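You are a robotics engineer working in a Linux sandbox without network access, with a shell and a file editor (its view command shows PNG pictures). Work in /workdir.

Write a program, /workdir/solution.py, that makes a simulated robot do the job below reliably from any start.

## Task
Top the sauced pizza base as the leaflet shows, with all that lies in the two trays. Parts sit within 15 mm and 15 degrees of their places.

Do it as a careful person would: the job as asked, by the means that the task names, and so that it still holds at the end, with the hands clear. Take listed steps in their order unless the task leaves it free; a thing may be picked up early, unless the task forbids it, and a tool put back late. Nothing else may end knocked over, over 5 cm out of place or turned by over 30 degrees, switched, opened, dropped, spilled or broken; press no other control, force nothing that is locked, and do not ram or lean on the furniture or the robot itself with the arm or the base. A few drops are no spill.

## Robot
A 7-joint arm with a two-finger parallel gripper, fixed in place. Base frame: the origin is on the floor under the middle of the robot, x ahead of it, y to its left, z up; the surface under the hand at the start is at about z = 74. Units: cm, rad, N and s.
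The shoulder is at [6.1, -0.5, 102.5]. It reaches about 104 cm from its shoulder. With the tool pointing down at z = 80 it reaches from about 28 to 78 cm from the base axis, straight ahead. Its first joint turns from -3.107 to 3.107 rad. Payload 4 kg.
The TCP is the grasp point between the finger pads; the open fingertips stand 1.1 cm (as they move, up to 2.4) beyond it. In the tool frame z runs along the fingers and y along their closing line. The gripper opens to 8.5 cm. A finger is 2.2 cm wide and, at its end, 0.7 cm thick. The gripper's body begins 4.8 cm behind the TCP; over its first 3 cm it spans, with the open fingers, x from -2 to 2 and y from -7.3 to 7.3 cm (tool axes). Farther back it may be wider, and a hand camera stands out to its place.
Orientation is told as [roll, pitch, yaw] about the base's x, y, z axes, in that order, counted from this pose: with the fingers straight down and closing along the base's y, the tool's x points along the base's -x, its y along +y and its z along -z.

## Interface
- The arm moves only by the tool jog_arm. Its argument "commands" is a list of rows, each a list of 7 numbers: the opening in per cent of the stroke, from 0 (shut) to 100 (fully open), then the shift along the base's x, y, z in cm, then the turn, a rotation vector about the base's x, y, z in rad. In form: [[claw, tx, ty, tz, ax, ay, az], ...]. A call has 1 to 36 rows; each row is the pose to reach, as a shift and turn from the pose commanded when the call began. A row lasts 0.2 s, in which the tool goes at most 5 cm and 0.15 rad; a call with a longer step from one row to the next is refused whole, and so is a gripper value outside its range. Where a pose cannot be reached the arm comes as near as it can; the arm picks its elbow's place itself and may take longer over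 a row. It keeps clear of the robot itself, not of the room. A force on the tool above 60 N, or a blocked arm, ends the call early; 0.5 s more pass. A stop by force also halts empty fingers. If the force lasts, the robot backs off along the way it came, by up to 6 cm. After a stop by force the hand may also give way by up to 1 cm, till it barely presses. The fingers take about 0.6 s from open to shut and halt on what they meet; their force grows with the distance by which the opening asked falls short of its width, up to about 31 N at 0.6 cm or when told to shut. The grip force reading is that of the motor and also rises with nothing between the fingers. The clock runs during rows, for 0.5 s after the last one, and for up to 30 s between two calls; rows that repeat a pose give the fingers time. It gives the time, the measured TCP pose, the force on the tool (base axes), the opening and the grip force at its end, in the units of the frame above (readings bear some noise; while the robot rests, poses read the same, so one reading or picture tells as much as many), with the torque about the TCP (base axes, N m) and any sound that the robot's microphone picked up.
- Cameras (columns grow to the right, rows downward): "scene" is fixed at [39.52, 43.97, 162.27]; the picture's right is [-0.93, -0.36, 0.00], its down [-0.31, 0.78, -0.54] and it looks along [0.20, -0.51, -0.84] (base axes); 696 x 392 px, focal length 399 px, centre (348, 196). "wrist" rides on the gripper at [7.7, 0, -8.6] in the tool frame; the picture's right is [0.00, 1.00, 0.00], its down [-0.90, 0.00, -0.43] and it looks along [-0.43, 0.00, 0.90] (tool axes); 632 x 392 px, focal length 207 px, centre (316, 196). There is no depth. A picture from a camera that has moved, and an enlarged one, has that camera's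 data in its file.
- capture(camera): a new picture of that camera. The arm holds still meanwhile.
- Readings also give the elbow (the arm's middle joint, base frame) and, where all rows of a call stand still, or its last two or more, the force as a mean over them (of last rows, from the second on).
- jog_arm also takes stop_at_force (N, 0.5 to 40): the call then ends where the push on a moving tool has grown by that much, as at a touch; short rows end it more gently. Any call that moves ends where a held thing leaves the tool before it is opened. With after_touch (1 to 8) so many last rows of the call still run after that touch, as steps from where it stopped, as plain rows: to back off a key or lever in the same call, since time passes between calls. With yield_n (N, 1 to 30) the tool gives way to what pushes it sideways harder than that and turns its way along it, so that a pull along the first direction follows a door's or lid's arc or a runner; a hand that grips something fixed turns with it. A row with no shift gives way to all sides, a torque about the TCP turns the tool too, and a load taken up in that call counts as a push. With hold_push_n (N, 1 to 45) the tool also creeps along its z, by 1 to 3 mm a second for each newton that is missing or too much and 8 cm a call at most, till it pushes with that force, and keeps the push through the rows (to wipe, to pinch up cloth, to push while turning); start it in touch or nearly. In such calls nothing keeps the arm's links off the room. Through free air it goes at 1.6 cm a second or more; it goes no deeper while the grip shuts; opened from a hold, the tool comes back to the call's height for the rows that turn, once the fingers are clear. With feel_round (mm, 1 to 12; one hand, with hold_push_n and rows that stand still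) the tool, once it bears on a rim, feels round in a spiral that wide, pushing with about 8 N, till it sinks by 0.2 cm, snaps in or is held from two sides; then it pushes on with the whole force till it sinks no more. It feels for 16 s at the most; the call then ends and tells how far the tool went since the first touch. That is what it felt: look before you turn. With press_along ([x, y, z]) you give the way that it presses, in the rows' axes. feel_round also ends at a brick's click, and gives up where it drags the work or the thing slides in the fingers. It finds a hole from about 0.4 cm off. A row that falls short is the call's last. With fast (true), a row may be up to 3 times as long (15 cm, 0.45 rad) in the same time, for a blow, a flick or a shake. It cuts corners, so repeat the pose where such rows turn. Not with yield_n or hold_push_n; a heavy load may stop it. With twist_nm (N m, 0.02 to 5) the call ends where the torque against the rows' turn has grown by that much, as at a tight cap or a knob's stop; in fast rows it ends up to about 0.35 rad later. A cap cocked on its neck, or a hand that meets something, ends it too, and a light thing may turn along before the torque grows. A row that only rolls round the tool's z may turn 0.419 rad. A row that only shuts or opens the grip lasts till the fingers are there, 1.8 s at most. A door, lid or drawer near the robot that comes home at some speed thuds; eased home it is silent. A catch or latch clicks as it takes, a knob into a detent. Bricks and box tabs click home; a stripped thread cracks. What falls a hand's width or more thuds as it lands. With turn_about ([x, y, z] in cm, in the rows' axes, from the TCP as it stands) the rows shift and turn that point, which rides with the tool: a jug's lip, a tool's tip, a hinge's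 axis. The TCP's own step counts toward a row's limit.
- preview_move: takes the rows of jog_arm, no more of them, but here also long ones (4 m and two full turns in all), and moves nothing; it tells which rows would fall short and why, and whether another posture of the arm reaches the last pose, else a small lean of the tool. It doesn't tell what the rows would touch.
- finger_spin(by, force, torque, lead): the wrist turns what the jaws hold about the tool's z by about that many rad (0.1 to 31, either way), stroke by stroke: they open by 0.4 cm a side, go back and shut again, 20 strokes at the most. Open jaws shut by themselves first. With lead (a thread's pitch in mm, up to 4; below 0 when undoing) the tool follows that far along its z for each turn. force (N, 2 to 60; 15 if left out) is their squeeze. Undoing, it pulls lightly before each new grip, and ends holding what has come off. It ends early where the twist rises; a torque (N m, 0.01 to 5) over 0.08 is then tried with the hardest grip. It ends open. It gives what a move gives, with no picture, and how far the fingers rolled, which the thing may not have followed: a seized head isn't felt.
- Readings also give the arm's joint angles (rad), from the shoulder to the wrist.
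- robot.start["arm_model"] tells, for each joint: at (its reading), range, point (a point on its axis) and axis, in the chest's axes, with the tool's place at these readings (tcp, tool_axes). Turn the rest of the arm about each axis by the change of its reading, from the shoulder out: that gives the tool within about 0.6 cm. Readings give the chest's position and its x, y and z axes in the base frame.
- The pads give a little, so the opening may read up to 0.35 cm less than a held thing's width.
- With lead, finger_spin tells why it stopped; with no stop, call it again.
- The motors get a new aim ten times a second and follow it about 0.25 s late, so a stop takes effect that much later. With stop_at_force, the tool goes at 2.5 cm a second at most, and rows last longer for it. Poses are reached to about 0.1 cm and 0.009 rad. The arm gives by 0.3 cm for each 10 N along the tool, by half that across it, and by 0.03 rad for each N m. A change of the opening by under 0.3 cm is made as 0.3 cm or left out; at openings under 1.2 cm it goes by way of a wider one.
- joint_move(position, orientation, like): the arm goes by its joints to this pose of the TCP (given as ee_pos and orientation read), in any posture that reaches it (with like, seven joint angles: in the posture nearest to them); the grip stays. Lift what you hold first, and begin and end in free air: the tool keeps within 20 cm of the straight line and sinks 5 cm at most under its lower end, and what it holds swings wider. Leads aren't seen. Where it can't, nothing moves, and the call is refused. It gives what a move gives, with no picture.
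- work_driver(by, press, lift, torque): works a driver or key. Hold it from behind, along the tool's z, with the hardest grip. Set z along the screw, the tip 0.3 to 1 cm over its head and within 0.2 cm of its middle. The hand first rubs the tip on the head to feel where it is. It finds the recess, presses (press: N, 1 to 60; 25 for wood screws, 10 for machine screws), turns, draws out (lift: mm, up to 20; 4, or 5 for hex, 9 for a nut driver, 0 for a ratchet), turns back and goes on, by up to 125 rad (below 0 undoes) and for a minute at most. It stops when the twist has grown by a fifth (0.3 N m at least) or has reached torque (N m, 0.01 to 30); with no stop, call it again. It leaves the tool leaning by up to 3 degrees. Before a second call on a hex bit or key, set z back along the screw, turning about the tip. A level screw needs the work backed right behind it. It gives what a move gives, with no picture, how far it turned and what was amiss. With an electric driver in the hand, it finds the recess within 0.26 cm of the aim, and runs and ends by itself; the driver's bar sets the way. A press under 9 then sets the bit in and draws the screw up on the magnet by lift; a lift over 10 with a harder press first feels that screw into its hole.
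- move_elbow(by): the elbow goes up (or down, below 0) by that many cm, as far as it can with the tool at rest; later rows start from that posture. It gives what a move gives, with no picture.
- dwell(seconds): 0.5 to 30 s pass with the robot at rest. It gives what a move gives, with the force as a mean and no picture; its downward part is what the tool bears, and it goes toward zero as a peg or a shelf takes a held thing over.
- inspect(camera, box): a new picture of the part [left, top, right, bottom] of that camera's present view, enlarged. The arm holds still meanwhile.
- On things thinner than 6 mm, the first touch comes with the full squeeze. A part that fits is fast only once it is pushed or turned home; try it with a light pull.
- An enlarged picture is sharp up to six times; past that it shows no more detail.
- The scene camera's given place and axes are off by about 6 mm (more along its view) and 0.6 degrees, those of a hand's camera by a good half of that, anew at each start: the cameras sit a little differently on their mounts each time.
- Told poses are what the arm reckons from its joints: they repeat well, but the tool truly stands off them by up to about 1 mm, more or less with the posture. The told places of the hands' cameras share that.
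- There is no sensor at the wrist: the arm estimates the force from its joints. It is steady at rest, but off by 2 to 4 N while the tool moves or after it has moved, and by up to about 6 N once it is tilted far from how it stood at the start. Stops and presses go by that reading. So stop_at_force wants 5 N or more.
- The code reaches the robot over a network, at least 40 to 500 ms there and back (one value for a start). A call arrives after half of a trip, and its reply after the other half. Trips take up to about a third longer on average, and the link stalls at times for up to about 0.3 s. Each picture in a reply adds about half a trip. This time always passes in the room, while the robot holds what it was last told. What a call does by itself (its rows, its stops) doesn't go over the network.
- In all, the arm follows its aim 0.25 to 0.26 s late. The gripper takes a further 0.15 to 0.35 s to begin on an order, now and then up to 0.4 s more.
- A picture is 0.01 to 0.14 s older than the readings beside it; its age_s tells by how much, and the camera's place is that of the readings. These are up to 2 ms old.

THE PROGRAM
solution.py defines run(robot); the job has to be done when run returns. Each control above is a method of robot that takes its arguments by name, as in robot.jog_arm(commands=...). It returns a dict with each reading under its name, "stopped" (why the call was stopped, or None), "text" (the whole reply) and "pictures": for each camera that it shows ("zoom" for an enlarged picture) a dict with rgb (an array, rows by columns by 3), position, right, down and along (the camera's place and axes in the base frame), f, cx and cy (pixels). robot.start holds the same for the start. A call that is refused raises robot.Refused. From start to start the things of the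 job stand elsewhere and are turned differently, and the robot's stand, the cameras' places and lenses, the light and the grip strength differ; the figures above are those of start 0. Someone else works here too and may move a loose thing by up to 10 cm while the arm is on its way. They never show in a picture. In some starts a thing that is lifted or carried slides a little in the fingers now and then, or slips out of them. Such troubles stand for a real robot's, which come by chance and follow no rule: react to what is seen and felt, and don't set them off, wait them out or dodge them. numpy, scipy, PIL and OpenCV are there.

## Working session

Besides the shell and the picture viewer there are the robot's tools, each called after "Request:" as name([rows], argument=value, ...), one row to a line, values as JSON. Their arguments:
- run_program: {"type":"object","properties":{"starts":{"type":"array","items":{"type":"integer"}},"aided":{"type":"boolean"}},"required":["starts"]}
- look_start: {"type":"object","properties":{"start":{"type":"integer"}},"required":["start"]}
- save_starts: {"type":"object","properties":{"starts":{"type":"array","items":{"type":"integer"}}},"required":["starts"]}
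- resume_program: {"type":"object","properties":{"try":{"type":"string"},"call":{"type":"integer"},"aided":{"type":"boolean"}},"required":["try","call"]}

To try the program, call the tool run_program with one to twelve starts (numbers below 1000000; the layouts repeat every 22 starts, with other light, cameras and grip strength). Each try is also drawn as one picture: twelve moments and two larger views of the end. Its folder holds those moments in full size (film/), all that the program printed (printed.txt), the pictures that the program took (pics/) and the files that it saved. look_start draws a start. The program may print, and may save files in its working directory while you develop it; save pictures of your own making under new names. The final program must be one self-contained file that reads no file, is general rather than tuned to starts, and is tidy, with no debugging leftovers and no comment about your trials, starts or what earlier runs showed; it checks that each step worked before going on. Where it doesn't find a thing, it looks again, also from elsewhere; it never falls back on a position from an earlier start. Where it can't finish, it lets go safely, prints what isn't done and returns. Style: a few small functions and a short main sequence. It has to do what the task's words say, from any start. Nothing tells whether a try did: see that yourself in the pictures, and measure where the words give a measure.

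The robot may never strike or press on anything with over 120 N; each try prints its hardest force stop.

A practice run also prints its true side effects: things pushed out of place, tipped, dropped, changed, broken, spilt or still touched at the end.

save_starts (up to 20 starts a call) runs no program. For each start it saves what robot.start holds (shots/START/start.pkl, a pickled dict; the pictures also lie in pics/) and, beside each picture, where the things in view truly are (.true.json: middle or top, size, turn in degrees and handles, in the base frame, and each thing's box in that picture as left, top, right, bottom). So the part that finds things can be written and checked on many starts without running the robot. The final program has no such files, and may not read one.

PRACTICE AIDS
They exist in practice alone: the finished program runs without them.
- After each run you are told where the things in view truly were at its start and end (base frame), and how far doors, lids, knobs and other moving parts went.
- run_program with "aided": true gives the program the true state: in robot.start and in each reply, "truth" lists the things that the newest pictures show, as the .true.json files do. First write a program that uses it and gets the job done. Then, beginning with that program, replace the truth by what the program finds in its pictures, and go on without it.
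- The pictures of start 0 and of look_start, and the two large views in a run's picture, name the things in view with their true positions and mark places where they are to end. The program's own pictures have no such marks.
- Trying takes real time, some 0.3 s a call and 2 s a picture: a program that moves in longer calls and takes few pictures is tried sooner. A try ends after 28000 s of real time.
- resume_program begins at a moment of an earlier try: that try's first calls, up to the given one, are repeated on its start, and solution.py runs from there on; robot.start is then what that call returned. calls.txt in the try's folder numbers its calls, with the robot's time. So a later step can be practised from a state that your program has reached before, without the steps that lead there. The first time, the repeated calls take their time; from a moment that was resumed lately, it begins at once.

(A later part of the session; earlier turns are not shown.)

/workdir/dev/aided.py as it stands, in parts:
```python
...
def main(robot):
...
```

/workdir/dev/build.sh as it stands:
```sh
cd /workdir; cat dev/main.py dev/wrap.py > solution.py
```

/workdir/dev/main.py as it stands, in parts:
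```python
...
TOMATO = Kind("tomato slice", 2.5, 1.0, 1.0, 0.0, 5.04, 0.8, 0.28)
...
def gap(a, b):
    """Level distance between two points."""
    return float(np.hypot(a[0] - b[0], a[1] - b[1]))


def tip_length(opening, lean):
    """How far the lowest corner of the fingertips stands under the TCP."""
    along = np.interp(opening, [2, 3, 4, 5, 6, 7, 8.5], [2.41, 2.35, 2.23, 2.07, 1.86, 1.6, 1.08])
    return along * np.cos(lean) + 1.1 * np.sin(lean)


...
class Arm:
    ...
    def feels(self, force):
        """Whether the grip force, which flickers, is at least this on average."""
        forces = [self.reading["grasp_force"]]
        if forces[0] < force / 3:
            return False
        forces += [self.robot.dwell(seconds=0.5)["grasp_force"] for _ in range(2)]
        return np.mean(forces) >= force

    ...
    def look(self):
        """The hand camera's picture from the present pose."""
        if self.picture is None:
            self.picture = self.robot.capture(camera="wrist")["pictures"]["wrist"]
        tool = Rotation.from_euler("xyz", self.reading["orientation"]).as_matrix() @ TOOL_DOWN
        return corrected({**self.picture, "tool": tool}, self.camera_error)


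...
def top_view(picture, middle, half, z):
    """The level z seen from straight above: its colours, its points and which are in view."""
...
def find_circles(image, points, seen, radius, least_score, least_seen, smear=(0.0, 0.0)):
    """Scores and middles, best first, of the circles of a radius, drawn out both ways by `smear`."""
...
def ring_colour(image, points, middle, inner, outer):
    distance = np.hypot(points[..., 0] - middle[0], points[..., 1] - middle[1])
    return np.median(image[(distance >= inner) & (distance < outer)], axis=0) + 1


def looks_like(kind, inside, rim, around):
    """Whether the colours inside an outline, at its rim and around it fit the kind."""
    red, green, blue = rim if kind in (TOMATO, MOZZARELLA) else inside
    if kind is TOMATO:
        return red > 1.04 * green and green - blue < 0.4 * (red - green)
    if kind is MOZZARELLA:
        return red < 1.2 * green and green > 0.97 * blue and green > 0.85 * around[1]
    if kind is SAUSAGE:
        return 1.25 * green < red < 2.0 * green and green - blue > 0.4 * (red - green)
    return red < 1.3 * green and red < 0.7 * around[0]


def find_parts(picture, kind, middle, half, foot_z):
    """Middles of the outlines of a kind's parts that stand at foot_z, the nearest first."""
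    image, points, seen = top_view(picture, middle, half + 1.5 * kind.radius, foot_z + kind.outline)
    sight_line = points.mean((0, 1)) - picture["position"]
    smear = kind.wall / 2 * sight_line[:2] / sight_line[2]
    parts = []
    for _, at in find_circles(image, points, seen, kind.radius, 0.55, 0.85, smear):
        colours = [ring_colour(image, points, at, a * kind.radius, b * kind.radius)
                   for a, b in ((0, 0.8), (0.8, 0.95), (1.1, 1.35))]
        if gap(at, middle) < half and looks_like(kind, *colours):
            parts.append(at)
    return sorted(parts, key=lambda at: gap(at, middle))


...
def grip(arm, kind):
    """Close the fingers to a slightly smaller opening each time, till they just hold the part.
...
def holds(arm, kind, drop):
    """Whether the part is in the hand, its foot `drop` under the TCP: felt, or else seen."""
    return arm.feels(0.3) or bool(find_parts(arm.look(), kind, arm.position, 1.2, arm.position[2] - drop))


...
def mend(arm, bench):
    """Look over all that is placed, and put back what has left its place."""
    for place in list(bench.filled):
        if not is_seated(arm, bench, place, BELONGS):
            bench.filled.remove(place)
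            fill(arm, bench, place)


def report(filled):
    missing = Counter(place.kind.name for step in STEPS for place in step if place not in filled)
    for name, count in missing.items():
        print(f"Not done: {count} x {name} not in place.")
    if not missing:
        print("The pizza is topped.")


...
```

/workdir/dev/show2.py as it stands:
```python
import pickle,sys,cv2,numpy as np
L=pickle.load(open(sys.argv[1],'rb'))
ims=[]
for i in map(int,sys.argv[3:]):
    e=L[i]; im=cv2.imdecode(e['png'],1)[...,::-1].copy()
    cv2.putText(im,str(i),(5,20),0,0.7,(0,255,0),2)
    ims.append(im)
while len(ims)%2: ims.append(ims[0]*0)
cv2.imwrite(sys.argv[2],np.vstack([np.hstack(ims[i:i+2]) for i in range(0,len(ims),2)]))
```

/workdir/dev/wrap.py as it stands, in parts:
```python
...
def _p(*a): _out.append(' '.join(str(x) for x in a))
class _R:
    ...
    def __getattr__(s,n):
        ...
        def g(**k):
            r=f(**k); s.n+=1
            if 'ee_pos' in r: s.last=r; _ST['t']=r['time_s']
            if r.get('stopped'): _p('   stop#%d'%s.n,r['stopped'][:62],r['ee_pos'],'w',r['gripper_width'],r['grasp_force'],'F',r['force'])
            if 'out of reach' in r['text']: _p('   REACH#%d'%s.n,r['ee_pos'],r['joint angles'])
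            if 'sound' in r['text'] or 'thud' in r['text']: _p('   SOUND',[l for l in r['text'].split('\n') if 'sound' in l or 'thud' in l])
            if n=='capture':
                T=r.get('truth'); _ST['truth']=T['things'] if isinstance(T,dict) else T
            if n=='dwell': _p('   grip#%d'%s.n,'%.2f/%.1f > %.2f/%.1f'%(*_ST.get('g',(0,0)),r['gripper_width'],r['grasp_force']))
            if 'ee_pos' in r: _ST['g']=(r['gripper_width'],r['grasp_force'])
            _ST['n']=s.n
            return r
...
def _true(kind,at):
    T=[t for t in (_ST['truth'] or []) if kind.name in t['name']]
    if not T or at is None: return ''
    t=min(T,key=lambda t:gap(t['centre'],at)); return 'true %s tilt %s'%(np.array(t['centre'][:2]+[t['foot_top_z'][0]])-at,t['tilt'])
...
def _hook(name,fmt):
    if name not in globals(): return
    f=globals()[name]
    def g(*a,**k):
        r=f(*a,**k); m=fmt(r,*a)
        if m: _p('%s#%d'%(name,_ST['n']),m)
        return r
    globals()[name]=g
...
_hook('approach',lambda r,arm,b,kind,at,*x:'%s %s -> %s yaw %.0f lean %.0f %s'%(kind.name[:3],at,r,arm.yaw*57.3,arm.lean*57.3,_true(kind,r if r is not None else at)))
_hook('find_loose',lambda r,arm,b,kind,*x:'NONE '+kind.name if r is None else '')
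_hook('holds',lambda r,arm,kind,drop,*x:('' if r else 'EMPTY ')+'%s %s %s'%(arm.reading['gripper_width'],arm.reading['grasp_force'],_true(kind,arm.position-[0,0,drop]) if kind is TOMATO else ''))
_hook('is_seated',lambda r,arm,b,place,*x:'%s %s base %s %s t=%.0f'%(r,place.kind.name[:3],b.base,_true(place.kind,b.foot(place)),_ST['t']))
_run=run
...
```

View /workdir/dev/t.png

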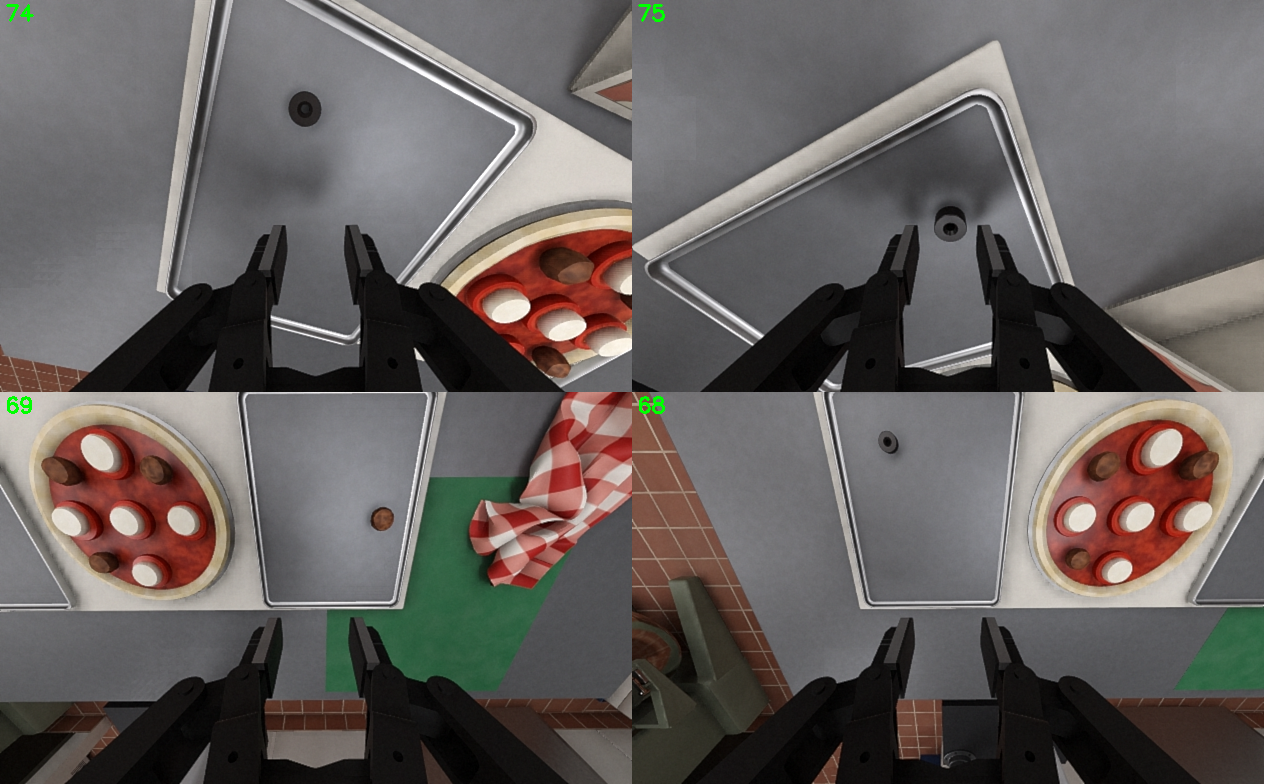

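```bash
cd /workdir && python - <<'E'
s=open('/workdir/dev/main.py').read()
def rep(a,b):
    global s
    assert s.count(a)==1,(s.count(a),a)
    s=s.replace(a,b)
rep("inside\n    if kind is TOMATO:","inside\n    if kind is TOMATO:")
rep("green > 0.85 * around[1]","green > 0.7 * around[1]")
rep("and green - blue > 0.4 * (red - green)","and green - blue > 0.28 * (red - green)")
rep("return red < 1.3 * green and red < 0.7 * around[0]","return red < 1.4 * green and rim[0] < around[0]")
rep("def find_parts(picture, kind, middle, half, foot_z):","def find_parts(picture, kind, middle, half, foot_z, least_score=0.55):")
rep("kind.radius, 0.55, 0.85, smear)","kind.radius, least_score, 0.85, smear)")
rep('''    return arm.feels(0.3) or bool(find_parts(arm.look(), kind, arm.position, 1.2, arm.position[2] - drop))''',
'''    return arm.feels(0.3) or bool(find_parts(arm.look(), kind, arm.position, 1.0, arm.position[2] - drop, 0.35))''')
open('/workdir/dev/main.py','w').write(s)
s=open('/workdir/dev/wrap.py').read()
rep("""            if n=='dwell': _p('   grip#%d'%s.n,'%.2f/%.1f > %.2f/%.1f'%(*_ST.get('g',(0,0)),r['gripper_width'],r['grasp_force']))
""","""            if 'ee_pos' in r: _ST.setdefault('F',[]).append(r['grasp_force'])
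            if 'ee_pos' in r and r['grasp_force']>3.5: _p('   HARD#%d'%s.n,r['gripper_width'],r['grasp_force'])
""")
rep("_hook('find_loose'","_hook('grip',lambda r,arm,kind:'%s %s ask %.2f w %.2f F %s z %.2f'%(r,kind.name[:3],arm.opening,arm.reading['gripper_width'],_ST['F'][-3:],arm.reading['ee_pos'][2]))\n_hook('find_loose'")
rep("""('' if r else 'EMPTY ')+'%s %s %s'%(arm.reading['gripper_width'],arm.reading['grasp_force'],_true(kind,arm.position-[0,0,drop]) if kind is TOMATO else ''))""",
"""('' if r else 'EMPTY ')+('' if arm.picture is None else 'looked %s %s %s'%(arm.reading['gripper_width'],_ST['F'][-3:],_true(kind,arm.position-[0,0,drop]))))""")
rep("_hook('is_seated',lambda r,arm,b,place,*x:'%s","_hook('is_seated',lambda r,arm,b,place,lim:'' if r and lim>1 else '%s")
open('/workdir/dev/wrap.py','w').write(s)
E
sh dev/build.sh; python -c "import ast;ast.parse(open('/workdir/solution.py').read())"; nproc
```

```text
2
```

Request:
run_program(starts=[7,3,5,46,9,10], aided=true)

```text
start 7: the program ran to its end; ended at 859 s after 611 calls; force stops 0; side effects: none; picture: runs/029_start7/film.png
truly, at the start (base frame, cm): thick tomato slice middle [49.6, 23.2, 76.3], turned -90.0 degrees; thick tomato slice middle [49.6, 31.8, 76.3], turned -67.0 degrees; thick tomato slice middle [58.0, 23.2, 76.3], turned -44.0 degrees; thick tomato slice middle [58.0, 31.8, 76.3], turned -21.0 degrees; thick tomato slice middle [66.4, 23.2, 76.3], turned 2.0 degrees; mozzarella slice middle [50.0, -19.1, 76.4], turned -90.0 degrees; mozzarella slice middle [50.0, -25.5, 76.4], turned -90.0 degrees; mozzarella slice middle [50.0, -31.9, 76.4], turned -90.0 degrees; mozzarella slice middle [58.0, -19.1, 76.4], turned -90.0 degrees; mozzarella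 slice middle [58.0, -25.5, 76.4], turned -90.0 degrees; sausage ball middle [58.0, -31.9, 77.1], turned -90.0 degrees; sausage ball middle [66.0, -19.1, 77.1], turned -20.0 degrees; sausage ball middle [66.0, -25.5, 77.1], turned 50.0 degrees; sausage ball middle [66.0, -31.9, 77.1], turned 120.0 degrees; olive half middle [66.4, 31.8, 76.4], turned -90.0 degrees; topping tray middle [58.0, 27.5, 76.0], turned -90.0 degrees
truly, at the end (base frame, cm): thick tomato slice middle [50.9, 1.0, 77.0], turned -128.0 degrees; thick tomato slice middle [58.3, 8.3, 77.0], turned -24.0 degrees; thick tomato slice middle [57.9, -6.1, 77.0], turned 2.0 degrees; thick tomato slice middle [65.4, 1.0, 77.0], turned -53.0 degrees; thick tomato slice middle [58.2, 1.0, 77.0], turned 5.0 degrees; mozzarella slice middle [58.2, 1.0, 78.1], turned 18.0 degrees; mozzarella slice middle [65.3, 1.0, 78.1], turned -61.0 degrees; mozzarella slice middle [58.2, -6.1, 78.1], turned -145.0 degrees; mozzarella slice middle [58.3, 8.2, 78.1], turned -120.0 degrees; mozzarella slice middle [50.9, 1.1, 78.1], turned -64.0 degrees; sausage ball middle [52.5, -4.6, 77.8], turned -103.0 degrees; sausage ball middle [63.9, 6.7, 77.8], turned -107.0 degrees; sausage ball middle [52.7, 6.7, 77.8], turned 58.0 degrees; sausage ball middle [63.8, -4.6, 77.8], turned 152.0 degrees; olive half middle [58.2, 1.1, 79.3], turned -157.0 degrees; sauced pizza base middle [58.0, 1.0, 76.5], turned -90.0 degrees
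The pizza is topped.

start 3: the program ran to its end; ended at 819 s after 563 calls; force stops 0; side effects: none; picture: runs/029_start3/film.png
truly, at the start (base frame, cm): thick tomato slice middle [49.6, 38.2, 76.3], turned -90.0 degrees; thick tomato slice middle [49.6, 46.8, 76.3], turned -67.0 degrees; thick tomato slice middle [58.0, 38.2, 76.3], turned -44.0 degrees; thick tomato slice middle [58.0, 46.8, 76.3], turned -21.0 degrees; thick tomato slice middle [66.4, 38.2, 76.3], turned 2.0 degrees; mozzarella slice middle [50.0, -4.1, 76.4], turned -90.0 degrees; mozzarella slice middle [50.0, -10.5, 76.4], turned -90.0 degrees; mozzarella slice middle [50.0, -16.9, 76.4], turned -90.0 degrees; mozzarella slice middle [58.0, -4.1, 76.4], turned -90.0 degrees; mozzarella slice middle [58.0, -10.5, 76.4], turned -90.0 degrees; sausage ball middle [58.0, -16.9, 77.1], turned -90.0 degrees; sausage ball middle [66.0, -4.1, 77.1], turned -20.0 degrees; sausage ball middle [66.0, -10.5, 77.1], turned 50.0 degrees; sausage ball middle [66.0, -16.9, 77.1], turned 120.0 degrees; olive half middle [66.4, 46.8, 76.4], turned -90.0 degrees; topping tray middle [58.0, -10.5, 76.0], turned -90.0 degrees
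truly, at the end (base frame, cm): thick tomato slice middle [50.9, 16.1, 77.0], turned -131.0 degrees; thick tomato slice middle [58.1, 23.3, 77.0], turned -54.0 degrees; thick tomato slice middle [57.5, 9.2, 77.0], turned 9.0 degrees; thick tomato slice middle [65.3, 16.2, 77.0], turned -63.0 degrees; thick tomato slice middle [58.1, 16.1, 77.0], turned 15.0 degrees; mozzarella slice middle [58.1, 16.1, 78.1], turned -110.0 degrees; mozzarella slice middle [65.4, 16.2, 78.1], turned -107.0 degrees; mozzarella slice middle [58.1, 8.8, 78.1], turned -180.0 degrees; mozzarella slice middle [58.2, 23.3, 78.1], turned -56.0 degrees; mozzarella slice middle [50.9, 16.1, 78.1], turned -119.0 degrees; sausage ball middle [52.5, 10.5, 77.8], turned -176.0 degrees; sausage ball middle [63.8, 21.7, 77.8], turned -142.0 degrees; sausage ball middle [52.5, 21.8, 77.8], turned 55.0 degrees; sausage ball middle [63.9, 10.4, 77.8], turned 161.0 degrees; olive half middle [58.3, 16.3, 79.3], turned -148.0 degrees; sauced pizza base middle [58.0, 16.0, 76.5], turned -90.0 degrees
The pizza is topped.

start 5: the program ran to its end; ended at 947 s after 565 calls; force stops 0; side effects: none; picture: runs/029_start5/film.png
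truly, at the start (base frame, cm): thick tomato slice middle [49.6, 33.2, 76.3], turned -90.0 degrees; thick tomato slice middle [49.6, 41.8, 76.3], turned -67.0 degrees; thick tomato slice middle [58.0, 33.2, 76.3], turned -44.0 degrees; thick tomato slice middle [58.0, 41.8, 76.3], turned -21.0 degrees; thick tomato slice middle [66.4, 33.2, 76.3], turned 2.0 degrees; mozzarella slice middle [50.0, -9.1, 76.4], turned -90.0 degrees; mozzarella slice middle [50.0, -15.5, 76.4], turned -90.0 degrees; mozzarella slice middle [50.0, -21.9, 76.4], turned -90.0 degrees; mozzarella slice middle [58.0, -9.1, 76.4], turned -90.0 degrees; mozzarella slice middle [58.0, -15.5, 76.4], turned -90.0 degrees; sausage ball middle [58.0, -21.9, 77.1], turned -90.0 degrees; sausage ball middle [66.0, -9.1, 77.1], turned -20.0 degrees; sausage ball middle [66.0, -15.5, 77.1], turned 50.0 degrees; sausage ball middle [66.0, -21.9, 77.1], turned 120.0 degrees; olive half middle [66.4, 41.8, 76.4], turned -90.0 degrees; sauced pizza base middle [58.0, 11.0, 76.5], turned -90.0 degrees
truly, at the end (base frame, cm): thick tomato slice middle [51.0, 10.9, 77.0], turned -128.0 degrees; thick tomato slice middle [58.1, 18.2, 77.0], turned -71.0 degrees; thick tomato slice middle [57.9, 4.0, 77.0], turned 3.0 degrees; thick tomato slice middle [65.4, 11.0, 77.0], turned -100.0 degrees; thick tomato slice middle [58.2, 11.0, 77.0], turned 7.0 degrees; mozzarella slice middle [58.2, 11.0, 78.1], turned -104.0 degrees; mozzarella slice middle [65.3, 11.0, 78.1], turned -71.0 degrees; mozzarella slice middle [58.2, 3.7, 78.1], turned -144.0 degrees; mozzarella slice middle [58.2, 18.2, 78.1], turned -51.0 degrees; mozzarella slice middle [51.0, 10.9, 78.1], turned -74.0 degrees; sausage ball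 middle [52.6, 5.3, 77.8], turned -112.0 degrees; sausage ball middle [64.0, 16.5, 77.8], turned -117.0 degrees; sausage ball middle [52.6, 16.7, 77.8], turned 68.0 degrees; sausage ball middle [63.9, 5.2, 77.8], turned -176.0 degrees; olive half middle [58.4, 10.9, 79.3], turned -124.0 degrees; sauced pizza base middle [58.0, 11.0, 76.5], turned -90.0 degrees
The pizza is topped.

start 46: the program ran to its end; ended at 1156 s after 632 calls; force stops 0; side effects: none; picture: runs/029_start46/film.png
truly, at the start (base frame, cm): thick tomato slice middle [49.6, 18.2, 76.3], turned -90.0 degrees; thick tomato slice middle [49.6, 26.8, 76.3], turned -67.0 degrees; thick tomato slice middle [58.0, 18.2, 76.3], turned -44.0 degrees; thick tomato slice middle [58.0, 26.8, 76.3], turned -21.0 degrees; thick tomato slice middle [66.4, 18.2, 76.3], turned 2.0 degrees; mozzarella slice middle [50.0, -24.1, 76.4], turned -90.0 degrees; mozzarella slice middle [50.0, -30.5, 76.4], turned -90.0 degrees; mozzarella slice middle [50.0, -36.9, 76.4], turned -90.0 degrees; mozzarella slice middle [58.0, -24.1, 76.4], turned -90.0 degrees; mozzarella slice middle [58.0, -30.5, 76.4], turned -90.0 degrees; sausage ball middle [58.0, -36.9, 77.1], turned -90.0 degrees; sausage ball middle [66.0, -24.1, 77.1], turned -20.0 degrees; sausage ball middle [66.0, -30.5, 77.1], turned 50.0 degrees; sausage ball middle [66.0, -36.9, 77.1], turned 120.0 degrees; olive half middle [66.4, 26.8, 76.4], turned -90.0 degrees; sauced pizza base middle [58.0, -4.0, 76.5], turned -90.0 degrees
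truly, at the end (base frame, cm): thick tomato slice middle [50.9, -4.1, 77.0], turned -134.0 degrees; thick tomato slice middle [58.1, 3.2, 77.0], turned -39.0 degrees; thick tomato slice middle [58.0, -11.3, 77.0], turned -13.0 degrees; thick tomato slice middle [65.3, -4.0, 77.0], turned -99.0 degrees; thick tomato slice middle [58.2, -4.0, 77.0], turned 10.0 degrees; mozzarella slice middle [58.3, -4.0, 78.1], turned 23.0 degrees; mozzarella slice middle [65.4, -4.0, 78.1], turned -56.0 degrees; mozzarella slice middle [58.3, -11.4, 78.1], turned -140.0 degrees; mozzarella slice middle [58.2, 3.2, 78.1], turned -125.0 degrees; mozzarella slice middle [51.0, -4.1, 78.1], turned -61.0 degrees; sausage ball middle [52.6, -9.8, 77.8], turned -99.0 degrees; sausage ball middle [63.9, 1.6, 77.8], turned -43.0 degrees; sausage ball middle [52.5, 1.6, 77.8], turned 93.0 degrees; sausage ball middle [63.9, -9.6, 77.8], turned -163.0 degrees; olive half middle [58.2, -4.0, 79.3], turned 176.0 degrees; sauced pizza base middle [58.0, -4.0, 76.5], turned -90.0 degrees
The pizza is topped.

start 9: the program ran to its end; ended at 950 s after 630 calls; force stops 0; side effects: none; picture: runs/029_start9/film.png
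truly, at the start (base frame, cm): thick tomato slice middle [49.6, 33.2, 76.3], turned -90.0 degrees; thick tomato slice middle [49.6, 41.8, 76.3], turned -67.0 degrees; thick tomato slice middle [58.0, 33.2, 76.3], turned -44.0 degrees; thick tomato slice middle [58.0, 41.8, 76.3], turned -21.0 degrees; thick tomato slice middle [66.4, 33.2, 76.3], turned 2.0 degrees; mozzarella slice middle [50.0, -9.1, 76.4], turned -90.0 degrees; mozzarella slice middle [50.0, -15.5, 76.4], turned -90.0 degrees; mozzarella slice middle [50.0, -21.9, 76.4], turned -90.0 degrees; mozzarella slice middle [58.0, -9.1, 76.4], turned -90.0 degrees; mozzarella slice middle [58.0, -15.5, 76.4], turned -90.0 degrees; sausage ball middle [58.0, -21.9, 77.1], turned -90.0 degrees; sausage ball middle [66.0, -9.1, 77.1], turned -20.0 degrees; sausage ball middle [66.0, -15.5, 77.1], turned 50.0 degrees; sausage ball middle [66.0, -21.9, 77.1], turned 120.0 degrees; olive half middle [66.4, 41.8, 76.4], turned -90.0 degrees; topping tray middle [58.0, -15.5, 76.0], turned -90.0 degrees
truly, at the end (base frame, cm): thick tomato slice middle [50.9, 11.0, 77.0], turned -128.0 degrees; thick tomato slice middle [58.1, 18.2, 77.0], turned -42.0 degrees; thick tomato slice middle [58.3, 3.9, 77.0], turned -7.0 degrees; thick tomato slice middle [65.4, 11.0, 77.0], turned -99.0 degrees; thick tomato slice middle [58.1, 11.0, 77.0], turned 8.0 degrees; mozzarella slice middle [58.1, 11.0, 78.1], turned -104.0 degrees; mozzarella slice middle [65.3, 11.1, 78.1], turned -71.0 degrees; mozzarella slice middle [58.1, 3.8, 78.1], turned -145.0 degrees; mozzarella slice middle [58.1, 18.2, 78.1], turned -74.0 degrees; mozzarella slice middle [51.0, 11.0, 78.1], turned -74.0 degrees; sausage ball middle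 [52.5, 5.3, 77.8], turned -112.0 degrees; sausage ball middle [63.8, 16.7, 77.8], turned -99.0 degrees; sausage ball middle [52.5, 16.7, 77.8], turned 79.0 degrees; sausage ball middle [63.8, 5.4, 77.8], turned -176.0 degrees; olive half middle [58.1, 11.0, 79.3], turned -156.0 degrees; sauced pizza base middle [58.0, 11.0, 76.5], turned -90.0 degrees
The pizza is topped.

start 10: the program ran to its end; ended at 877 s after 580 calls; force stops 0; side effects: none; picture: runs/029_start10/film.png
truly, at the start (base frame, cm): thick tomato slice middle [54.6, 23.2, 76.3], turned -90.0 degrees; thick tomato slice middle [54.6, 31.8, 76.3], turned -67.0 degrees; thick tomato slice middle [63.0, 23.2, 76.3], turned -44.0 degrees; thick tomato slice middle [63.0, 31.8, 76.3], turned -21.0 degrees; thick tomato slice middle [71.4, 23.2, 76.3], turned 2.0 degrees; mozzarella slice middle [55.0, -19.1, 76.4], turned -90.0 degrees; mozzarella slice middle [55.0, -25.5, 76.4], turned -90.0 degrees; mozzarella slice middle [55.0, -31.9, 76.4], turned -90.0 degrees; mozzarella slice middle [63.0, -19.1, 76.4], turned -90.0 degrees; mozzarella slice middle [63.0, -25.5, 76.4], turned -90.0 degrees; sausage ball middle [63.0, -31.9, 77.1], turned -90.0 degrees; sausage ball middle [71.0, -19.1, 77.1], turned -20.0 degrees; sausage ball middle [71.0, -25.5, 77.1], turned 50.0 degrees; sausage ball middle [71.0, -31.9, 77.1], turned 120.0 degrees; olive half middle [71.4, 31.8, 76.4], turned -90.0 degrees; topping tray middle [63.0, -25.5, 76.0], turned -90.0 degrees
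truly, at the end (base frame, cm): thick tomato slice middle [55.9, 1.1, 77.0], turned -156.0 degrees; thick tomato slice middle [63.2, 8.2, 77.0], turned -71.0 degrees; thick tomato slice middle [62.6, -6.4, 77.0], turned -8.0 degrees; thick tomato slice middle [70.3, 0.9, 77.0], turned -50.0 degrees; thick tomato slice middle [63.1, 1.0, 77.0], turned 7.0 degrees; mozzarella slice middle [63.2, 0.9, 78.1], turned 5.0 degrees; mozzarella slice middle [70.4, 0.9, 78.1], turned -63.0 degrees; mozzarella slice middle [63.0, -6.2, 78.1], turned -148.0 degrees; mozzarella slice middle [63.2, 8.2, 78.1], turned -52.0 degrees; mozzarella slice middle [56.0, 1.0, 78.1], turned -66.0 degrees; sausage ball middle [57.4, -4.6, 77.8], turned -106.0 degrees; sausage ball middle [68.9, 6.6, 77.8], turned -120.0 degrees; sausage ball middle [57.5, 6.8, 77.8], turned 64.0 degrees; sausage ball middle [68.8, -4.6, 77.8], turned -159.0 degrees; olive half middle [63.2, 1.0, 79.3], turned -148.0 degrees; sauced pizza base middle [63.0, 1.0, 76.5], turned -90.0 degrees
The pizza is topped.
```

```bash
cd /workdir && cp dev/main.py dev/main_v3.py && for s in 3 5 7 9 10 46; do echo "== $s"; grep -v -E "^is_seated.* True|^grip#.* True|^approach.*-> \[|^find_bench|^calibrate" runs/029_start$s/trace.txt | cut -c1-170; done; echo; cat runs/029_start*/trace.txt | grep "^approach.*-> \[" | python -c "
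import sys,re,numpy as np
D={}
for l in sys.stdin:
    k=l.split()[1]; v=np.array(re.search(r'true \[(.*?)\]',l).group(1).split(),float); D.setdefault(k,[]).append(v)
for k,v in D.items(): v=np.array(v); print(k,len(v),'max xy %.2f'%np.hypot(v[:,0],v[:,1]).max(),'z',v[:,2].min(),v[:,2].max())
"; cat runs/029_start*/trace.txt | grep "^grip#" | awk '{print $3,$5}' | sort | uniq -c | awk '{printf "%s:%s x%s, ",$2,$3,$1}'
```

```text
== 3
   stop#22 stopped in row 16: the force on the tool changed by as much as [58.05, 38.27, 77.62] w 6.32 0.3 F [-0.5, -1.1, 0.4]
feel_tray#22 z 75.87
   stop#196 stopped in row 1: the held thing left the tool; the commanded  [49.55, 46.88, 78.13] w 4.93 0.4 F [0.6, -1.2, 0.3]
holds#207 looked 4.93 [0.1, 0.7, 0.0] true [ 0.05 -0.02  0.03] tilt 0
holds#235 looked 3.44 [0.3, 0.7, 0.0] true [-0.08 -0.06 -0.07] tilt 0
holds#378 looked 3.47 [0.5, 0.1, 0.0] true [ 0.02 -0.02 -0.07] tilt 0
approach#391 sau [66.07 -4.29 77.52] -> None yaw 237 lean 0 true [-5.67  1.09 -1.72] tilt 0
== 5
   stop#22 stopped in row 20: the force on the tool changed by as much as [57.91, 33.1, 77.62] w 6.32 0.3 F [-2.7, 1.0, 2.0]
feel_tray#22 z 75.87
holds#202 EMPTY looked 4.96 [0.2, 0.1, 0.0] true [ 0.06 -0.04 -3.57] tilt 0
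== 7
   stop#22 stopped in row 19: the force on the tool changed by as much as [58.01, 23.09, 77.6] w 6.33 0.0 F [-0.8, 0.8, 2.5]
feel_tray#22 z 75.85
holds#102 looked 4.96 [0.9, 1.1, 0.0] true [ 0.   -0.01 -0.15] tilt 0
holds#128 looked 4.96 [0.1, 0.0, 0.1] true [ 0.08 -0.01 -3.55] tilt 0
holds#132 EMPTY looked 4.96 [0.1, 0.1, 0.2] true [ 7.21 -0.02 -2.85] tilt 0
   HARD#173 4.59 27.3
   stop#176 stopped in row 1: the held thing left the tool; the commanded  [49.75, 23.1, 78.29] w 4.84 1.2 F [0.3, -0.3, 0.7]
holds#213 looked 4.96 [0.2, 0.6, 0.0] true [-0.03 -0.07 -0.05] tilt 0
== 9
   stop#22 stopped in row 25: the force on the tool changed by as much as [57.99, 33.11, 77.6] w 6.31 0.6 F [-0.1, 0.0, -0.4]
feel_tray#22 z 75.85
   stop#101 stopped in row 1: the held thing left the tool; the commanded  [66.41, 33.2, 78.13] w 4.92 0.1 F [0.0, -0.9, 0.7]
   stop#107 stopped in row 1: the held thing left the tool; the commanded  [66.41, 33.18, 78.08] w 4.96 5.0 F [-0.2, -2.1, 1.7]
   HARD#107 4.96 5.0
   stop#170 stopped in row 1: the held thing left the tool; the commanded  [49.57, 33.18, 78.15] w 4.96 6.1 F [0.3, -1.7, 1.1]
   HARD#170 4.96 6.1
approach#262 moz [58.01 -9.09 77.05] -> None yaw 241 lean 0 true [-2.91  0.89 -1.25] tilt 0
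holds#545 looked 3.04 [0.3, 0.1, 0.2] true [ 0.01  0.11 -0.05] tilt 0
== 10
   stop#22 stopped in row 20: the force on the tool changed by as much as [62.87, 23.18, 77.6] w 6.32 0.5 F [-1.1, -1.4, 0.8]
feel_tray#22 z 75.85
holds#91 looked 4.92 [0.3, 0.0, 0.1] true [ 0.04  0.04 -0.05] tilt 0
   stop#174 stopped in row 1: the held thing left the tool; the commanded  [62.75, 31.81, 78.18] w 4.92 0.0 F [0.0, -0.5, -1.3]
holds#209 EMPTY looked 4.96 [0.8, 0.8, 0.0] true [ 0.05 -0.01 -3.55] tilt 0
== 46
   stop#22 stopped in row 21: the force on the tool changed by as much as [58.04, 18.13, 77.61] w 6.32 0.0 F [1.0, 0.6, 3.3]
feel_tray#22 z 75.86
   stop#93 stopped in row 1: the held thing left the tool; the commanded  [66.23, 18.25, 78.14] w 5.05 0.0 F [0.9, -0.2, 0.7]
   stop#99 stopped in row 1: the held thing left the tool; the commanded  [66.25, 18.25, 78.15] w 4.87 0.0 F [0.1, -1.4, 0.1]
   HARD#105 4.15 10.3
   stop#108 stopped in row 1: the held thing left the tool; the commanded  [66.3, 18.26, 78.39] w 4.84 0.9 F [1.0, -0.6, -0.5]
holds#145 looked 4.96 [0.1, 0.1, 0.0] true [-0.02  0.02 -3.56] tilt 0
holds#147 EMPTY looked 4.93 [0.1, 0.0, 0.0] true [ 7.3   0.12 -2.86] tilt 0
holds#174 looked 4.93 [0.1, 0.0, 0.1] true [ 0.03  0.03 -3.56] tilt 0
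holds#176 EMPTY looked 4.93 [0.0, 0.1, 0.0] true [ 7.3   0.12 -2.86] tilt 0
approach#322 moz [ 50.02 -24.07  77.06] -> None yaw 132 lean 0 true [-0.02 -6.43 -1.26] tilt 0
approach#604 oli [66.5  27.41 76.46] -> None yaw 244 lean 0 true [-0.1  -0.61 -0.66] tilt 0

tom 41 max xy 0.17 z -0.41 0.64
moz 30 max xy 0.15 z -0.07 -0.05
sau 24 max xy 0.15 z -0.07 -0.05
oli 6 max xy 0.21 z -0.07 -0.05
moz:3.40 x3, moz:3.42 x7, moz:3.44 x2, moz:3.46 x6, moz:3.48 x8, moz:3.50 x4, oli:1.92 x1, oli:1.94 x1, oli:2.00 x2, oli:2.02 x1, oli:2.06 x1, sau:2.88 x1, sau:2.90 x1, sau:2.92 x1, sau:2.94 x2, sau:2.96 x5, sau:2.98 x1, sau:3.00 x5, sau:3.02 x5, sau:3.04 x1, sau:3.06 x2, tom:4.80 x3, tom:4.82 x1, tom:4.84 x1, tom:4.86 x1, tom:4.88 x2, tom:4.90 x6, tom:4.92 x3, tom:4.94 x8, tom:4.96 x5, tom:4.98 x4, tom:5.00 x1, 
```

View /workdir/runs/029_start10/film.png

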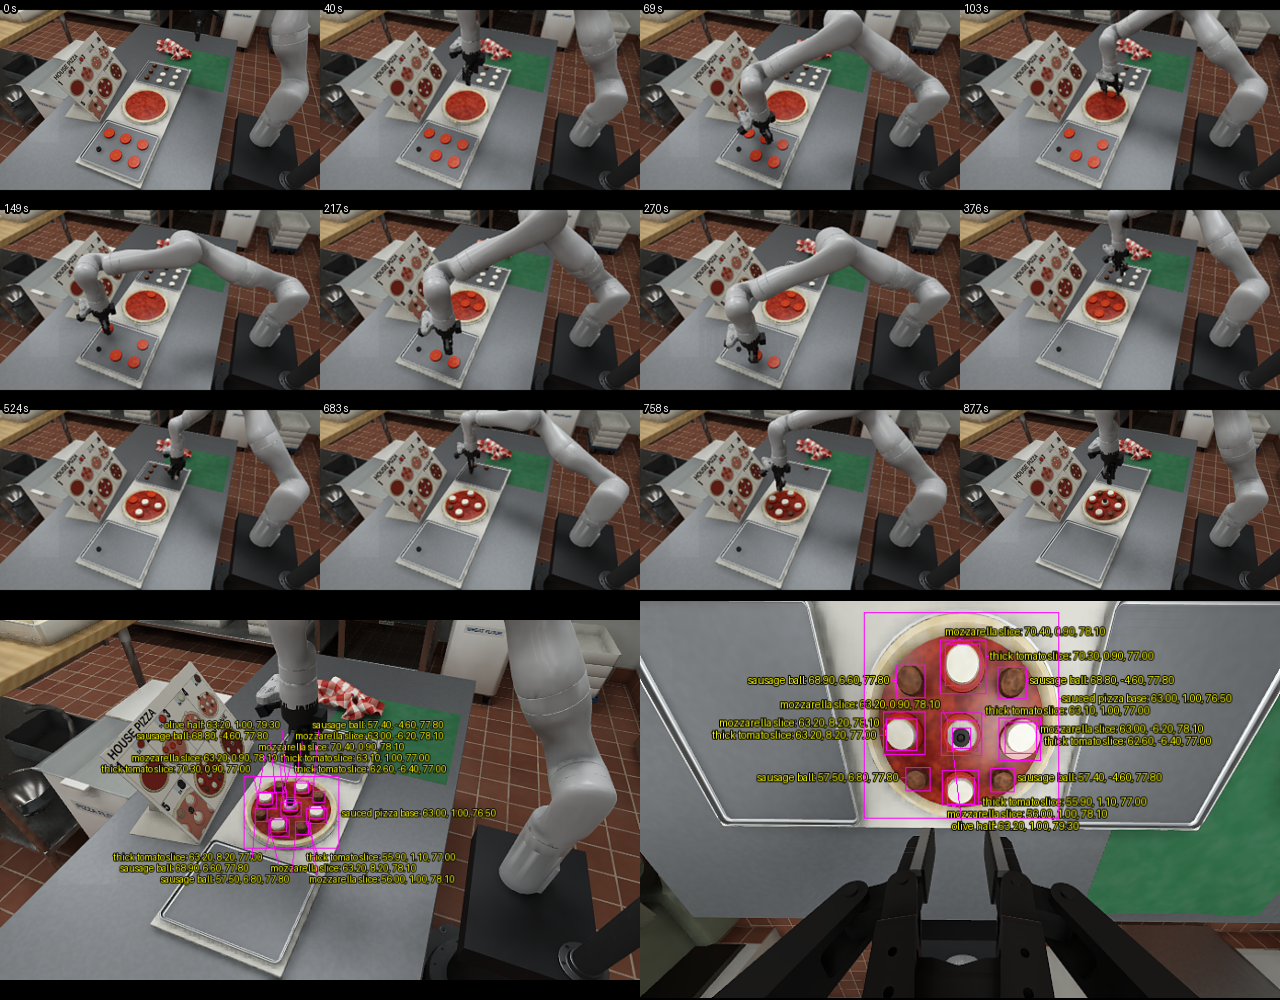

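```bash
cd /workdir && for s in 5 7 9 10 46; do echo "== $s"; grep -E "^approach.* tom|^grip.* tom|^holds|HARD|left the" runs/029_start$s/trace.txt | awk '/moz/{exit} {print}' | sed -E 's/approach#[0-9]+ tom \[.*\] -> /A /; s/stopped in row 1: the held thing left the tool; the commanded/LEFT/; s/ F \[-?[0-9.]+, -?[0-9.]+, -?[0-9.]+\]$//' | cut -c1-110; done; python - <<'E'
import pickle
L=pickle.load(open('/workdir/runs/029_start46/log.pkl','rb'))
print([(i,e['n'],e['tag']) for i,e in enumerate(L) if 135<e['n']<180])
E
```

```text
== 5
A [57.96 33.15 75.88] yaw 213 lean 0 true [ 0.04  0.05 -0.08] tilt 0
A [57.95 33.15 75.87] yaw 223 lean 0 true [ 0.05  0.05 -0.07] tilt 0
grip#46 True tom ask 4.94 w 4.96 F [0.6, 1.0, 0.9] z 78.20
A [66.34 33.17 75.87] yaw 219 lean 0 true [ 0.06  0.03 -0.07] tilt 0
grip#91 True tom ask 4.88 w 4.76 F [2.0, 1.8, 1.3] z 78.23
A [49.54 33.13 75.87] yaw 218 lean 0 true [ 0.06  0.07 -0.07] tilt 0
grip#136 True tom ask 4.90 w 4.91 F [1.2, 0.6, 1.3] z 78.19
A [57.97 41.76 75.87] yaw 259 lean 0 true [ 0.03  0.04 -0.07] tilt 0
grip#169 True tom ask 4.94 w 4.96 F [1.4, 1.1, 1.3] z 78.15
A [49.54 41.74 75.87] yaw 244 lean 0 true [ 0.06  0.06 -0.07] tilt 0
grip#198 True tom ask 4.98 w 5.00 F [1.1, 0.3, 1.4] z 78.21
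holds#202 EMPTY looked 4.96 [0.2, 0.1, 0.0] true [ 0.06 -0.04 -3.57] tilt 0
A [49.56 41.63 75.87] yaw 274 lean 0 true [ 0.04  0.07 -0.07] tilt 0
grip#235 True tom ask 4.90 w 4.96 F [0.6, 1.1, 0.9] z 78.17
== 7
A [58.02 23.15 75.55] yaw 235 lean 0 true [-0.02  0.05  0.25] tilt 0
A [58.03 23.15 75.85] yaw 225 lean 0 true [-0.03  0.05 -0.05] tilt 0
grip#66 True tom ask 4.84 w 4.84 F [1.3, 0.3, 0.9] z 78.18
A [66.43 23.14 75.85] yaw 221 lean 0 true [-0.03  0.06 -0.05] tilt 0
grip#97 True tom ask 4.96 w 4.96 F [1.0, 0.7, 0.8] z 78.18
holds#102 looked 4.96 [0.9, 1.1, 0.0] true [ 0.   -0.01 -0.15] tilt 0
A [49.62 23.11 75.85] yaw 229 lean 0 true [-0.02  0.09 -0.05] tilt 0
grip#124 True tom ask 4.98 w 4.96 F [1.0, 1.2, 1.1] z 78.22
holds#128 looked 4.96 [0.1, 0.0, 0.1] true [ 0.08 -0.01 -3.55] tilt 0
holds#132 EMPTY looked 4.96 [0.1, 0.1, 0.2] true [ 7.21 -0.02 -2.85] tilt 0
A [49.76 23.07 75.85] yaw 218 lean 0 true [-0.06  0.03 -0.05] tilt 0
   HARD#173 4.59 27.3
grip#175 True tom ask 4.86 w 4.59 F [27.3, 0.9, 1.3] z 78.18
   stop#176 LEFT  [49.75, 23.1, 78.29] w 4.84 1.2
A [58.03 31.77 75.85] yaw 212 lean 0 true [-0.03  0.03 -0.05] tilt 0
grip#209 True tom ask 4.96 w 4.96 F [1.1, 0.8, 0.6] z 78.20
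holds#213 looked 4.96 [0.2, 0.6, 0.0] true [-0.03 -0.07 -0.05] tilt 0
A [49.57 31.71 75.85] yaw 227 lean 0 true [ 0.03  0.09 -0.05] tilt 0
grip#249 True tom ask 4.92 w 4.96 F [1.1, 1.1, 1.2] z 78.19
== 9
A [57.99 33.15 76.21] yaw 233 lean 0 true [ 0.01  0.05 -0.41] tilt 0
A [58.   33.16 75.85] yaw 233 lean 0 true [ 0.    0.04 -0.05] tilt 0
grip#50 True tom ask 4.92 w 4.99 F [1.2, 1.3, 1.4] z 78.11
A [66.4  33.19 75.85] yaw 219 lean 0 true [ 0.    0.01 -0.05] tilt 0
   stop#101 LEFT  [66.41, 33.2, 78.13] w 4.92 0.1
   stop#107 LEFT  [66.41, 33.18, 78.08] w 4.96 5.0
   HARD#107 4.96 5.0
grip#109 True tom ask 4.80 w 4.96 F [5.0, 0.9, 0.4] z 78.08
A [49.57 33.15 75.85] yaw 218 lean 0 true [ 0.03  0.05 -0.05] tilt 0
   stop#170 LEFT  [49.57, 33.18, 78.15] w 4.96 6.1
   HARD#170 4.96 6.1
grip#172 True tom ask 4.80 w 4.96 F [6.1, 0.7, 0.9] z 78.15
A [58.   41.75 75.85] yaw 259 lean 0 true [-0.    0.05 -0.05] tilt 0
grip#209 True tom ask 4.90 w 4.92 F [1.3, 1.1, 1.1] z 78.24
A [49.61 41.78 75.85] yaw 244 lean 0 true [-0.01  0.02 -0.05] tilt 0
grip#244 True tom ask 4.94 w 4.96 F [1.3, 0.9, 0.5] z 78.19
holds#545 looked 3.04 [0.3, 0.1, 0.2] true [ 0.01  0.11 -0.05] tilt 0
== 10
A [62.84 23.21 75.89] yaw 233 lean 0 true [ 0.16 -0.01 -0.09] tilt 0
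A [62.83 23.21 75.85] yaw 233 lean 0 true [ 0.17 -0.01 -0.05] tilt 0
grip#46 True tom ask 4.94 w 4.96 F [0.8, 0.8, 1.7] z 78.22
A [71.26 23.26 75.85] yaw 220 lean 0 true [ 0.14 -0.06 -0.05] tilt 0
grip#87 True tom ask 4.92 w 4.92 F [0.8, 1.1, 0.8] z 78.17
holds#91 looked 4.92 [0.3, 0.0, 0.1] true [ 0.04  0.04 -0.05] tilt 0
A [54.45 23.19 75.85] yaw 246 lean 0 true [ 0.15  0.01 -0.05] tilt 0
grip#121 True tom ask 4.94 w 4.96 F [1.7, 1.2, 1.3] z 78.17
A [62.83 31.83 75.85] yaw 210 lean 0 true [ 0.17 -0.03 -0.05] tilt 0
   stop#174 LEFT  [62.75, 31.81, 78.18] w 4.92 0.0
grip#178 True tom ask 4.82 w 4.88 F [0.8, 1.2, 0.9] z 78.20
A [54.45 31.81 75.85] yaw 244 lean 0 true [ 0.15 -0.01 -0.05] tilt 0
grip#207 True tom ask 4.98 w 5.00 F [1.1, 0.8, 0.8] z 78.19
holds#209 EMPTY looked 4.96 [0.8, 0.8, 0.0] true [ 0.05 -0.01 -3.55] tilt 0
A [54.37 31.8  75.85] yaw 274 lean 0 true [ 0.13 -0.   -0.05] tilt 0
grip#230 True tom ask 4.98 w 5.00 F [0.7, 0.7, 1.1] z 78.23
== 46
A [57.94 18.18 75.77] yaw 230 lean 0 true [0.06 0.02 0.03] tilt 0
A [57.94 18.19 75.86] yaw 240 lean 0 true [ 0.06  0.01 -0.06] tilt 0
grip#46 True tom ask 4.94 w 4.96 F [1.1, 1.1, 1.7] z 78.23
A [66.34 18.2  75.86] yaw 217 lean 0 true [ 0.06  0.   -0.06] tilt 0
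   stop#93 LEFT  [66.23, 18.25, 78.14] w 5.05 0.0
   stop#99 LEFT  [66.25, 18.25, 78.15] w 4.87 0.0
   HARD#105 4.15 10.3
grip#107 True tom ask 4.80 w 4.15 F [10.3, 0.3, 0.6] z 78.27
   stop#108 LEFT  [66.3, 18.26, 78.39] w 4.84 0.9
A [49.52 18.18 75.86] yaw 223 lean 0 true [ 0.08  0.02 -0.06] tilt 0
grip#141 True tom ask 4.96 w 4.96 F [0.4, 1.6, 1.2] z 78.18
holds#145 looked 4.96 [0.1, 0.1, 0.0] true [-0.02  0.02 -3.56] tilt 0
holds#147 EMPTY looked 4.93 [0.1, 0.0, 0.0] true [ 7.3   0.12 -2.86] tilt 0
A [49.47 18.17 75.86] yaw 223 lean 0 true [ 0.03  0.03 -0.06] tilt 0
grip#170 True tom ask 4.96 w 4.99 F [1.0, 1.2, 1.2] z 78.22
holds#174 looked 4.93 [0.1, 0.0, 0.1] true [ 0.03  0.03 -3.56] tilt 0
holds#176 EMPTY looked 4.93 [0.0, 0.1, 0.0] true [ 7.3   0.12 -2.86] tilt 0
A [49.45 18.17 75.86] yaw 223 lean 0 true [ 0.05  0.03 -0.06] tilt 0
grip#211 True tom ask 4.90 w 4.93 F [1.4, 1.2, 1.3] z 78.22
A [57.94 26.78 75.86] yaw 258 lean 0 true [ 0.06  0.02 -0.06] tilt 0
grip#244 True tom ask 4.94 w 4.96 F [1.2, 0.6, 0.7] z 78.24
A [49.52 26.77 75.86] yaw 242 lean 0 true [ 0.08  0.03 -0.06] tilt 0
grip#275 True tom ask 4.96 w 4.96 F [1.0, 0.3, 1.2] z 78.18
[(24, 145, 'holds/g'), (25, 147, 'holds/g'), (26, 151, 'look_down/find_loose'), (27, 153, 'approach/g'), (28, 155, 'approach/g'), (29, 157, 'approach/g'), (30, 174, 'holds/g'), (31, 176, 'holds/g')]
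```

```bash
cd /workdir && cat > dev/ev6.py <<'E'
import pickle,sys,cv2,numpy as np
sys.path.insert(0,'dev')
import main as M
np.set_printoptions(precision=2,suppress=True,linewidth=200)
def pic(e): return {**e['pic'],'rgb':cv2.imdecode(e['png'],1)}
K={'t':M.TOMATO,'m':M.MOZZARELLA,'s':M.SAUSAGE,'o':M.OLIVE}
# usage: log kind lo hi : detections of the true part nearest the TCP in pictures of calls lo..hi
L=pickle.load(open(sys.argv[1],'rb')); kind=K[sys.argv[2]]
for i,e in enumerate(L):
    if not int(sys.argv[3])<=e['n']<=int(sys.argv[4]): continue
    p=pic(e); T=[t for t in e['truth'] if kind.name in t['name']]
    if not T: continue
    t=min(T,key=lambda t:M.gap(t['centre'],e['ee'])); c=np.array(t['centre'][:2]+[t['foot_top_z'][0]])
    if e['tag'].startswith('holds'): c=e['ee']-[0,0,kind.tip_gap+M.tip_length(kind.width,e['ang'][1])]
    im,pts,seen=M.top_view(p,c,3+1.5*kind.radius,c[2]+.05+kind.outline); sl=pts.mean((0,1))-p['position']
    r=[x for x in M.find_circles(im,pts,seen,kind.radius,.3,.85,kind.wall/2*sl[:2]/sl[2]) if M.gap(x[1],c)<2.5]
    print(i,e['n'],e['tag'],e['ee'],[('%.2f'%s,(at-c)[:2],np.round([M.ring_colour(im,pts,at,a*kind.radius,b*kind.radius) for a,b in ((0,.8),(.8,.95),(1.1,1.35))]).astype(int).tolist()) for s,at in r[:2]])
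E
python dev/ev6.py runs/029_start46/log.pkl o 590 625; python dev/ev6.py runs/029_start46/log.pkl t 145 147;  python dev/ev6.py runs/029_start7/log.pkl t 102 132
```

```text
97 595 put/fill [52.56 -9.73 83.1 ] []
98 600 look_down/is_seated [54.18 -4.05 95.86] [('0.89', array([-0.03, -0.01]), [[53, 50, 52], [36, 35, 34], [82, 80, 80]])]
99 602 approach/g [60.6  24.69 85.06] [('0.96', array([-0.13,  0.03]), [[53, 49, 49], [56, 54, 54], [127, 129, 132]])]
100 604 approach/g [66.26 26.83 85.06] [('0.61', array([0.06, 0.35]), [[98, 98, 98], [103, 104, 107], [153, 157, 159]])]
101 607 look_down/find_loose [54.13 -4.25 95.86] [('0.88', array([-0.01,  0.  ]), [[56, 54, 54], [40, 36, 37], [85, 81, 81]])]
102 609 approach/g [60.25 22.95 85.06] [('0.96', array([-0.11,  0.03]), [[48, 45, 44], [50, 47, 47], [121, 122, 125]])]
103 611 approach/g [66.28 26.83 85.06] [('0.70', array([-0.01,  0.06]), [[121, 119, 119], [129, 128, 128], [149, 149, 151]])]
104 613 approach/g [66.33 26.84 80.08] [('0.88', array([-0.03, -0.06]), [[57, 54, 54], [60, 59, 60], [99, 101, 102]])]
24 145 holds/g [49.52 18.18 81.7 ] [('0.41', array([-0.16, -0.23]), [[155, 146, 148], [175, 140, 134], [124, 105, 100]])]
25 147 holds/g [50.9  -4.12 81.7 ] [('0.32', array([ 2.01, -0.04]), [[157, 49, 34], [162, 53, 39], [167, 68, 58]])]
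19 102 holds/g [58.2   1.01 81.69] [('0.74', array([0.19, 0.09]), [[141, 42, 25], [144, 26, 14], [109, 37, 29]])]
20 107 look_down/is_seated [54.2   1.01 95.85] [('0.83', array([ 0.18, -0.08]), [[203, 78, 51], [198, 67, 48], [153, 63, 52]])]
21 109 approach/g [43.9  20.05 84.35] [('0.97', array([ 0.04, -0.09]), [[211, 75, 46], [206, 58, 40], [120, 121, 126]])]
22 111 approach/g [49.64 23.11 84.35] [('0.93', array([ 0.13, -0.05]), [[217, 104, 81], [215, 84, 65], [106, 108, 111]])]
23 113 approach/g [49.64 23.09 79.2 ] [('0.94', array([0.12, 0.05]), [[174, 59, 37], [174, 51, 34], [73, 72, 73]]), ('0.31', array([1.92, 0.25]), [[154, 68, 61], [89, 68, 65], [108, 86, 85]])]
24 128 holds/g [49.62 23.11 81.69] [('0.38', array([-0.1 , -0.34]), [[112, 108, 111], [161, 106, 104], [97, 92, 92]])]
25 132 holds/g [50.99  1.02 81.69] [('0.31', array([-0.32, -0.06]), [[150, 112, 97], [155, 139, 111], [86, 44, 34]])]
```

```bash
cd /workdir && python dev/show2.py runs/029_start46/log.pkl dev/t.png 100 103 24 104
```

```text
(no output)
```

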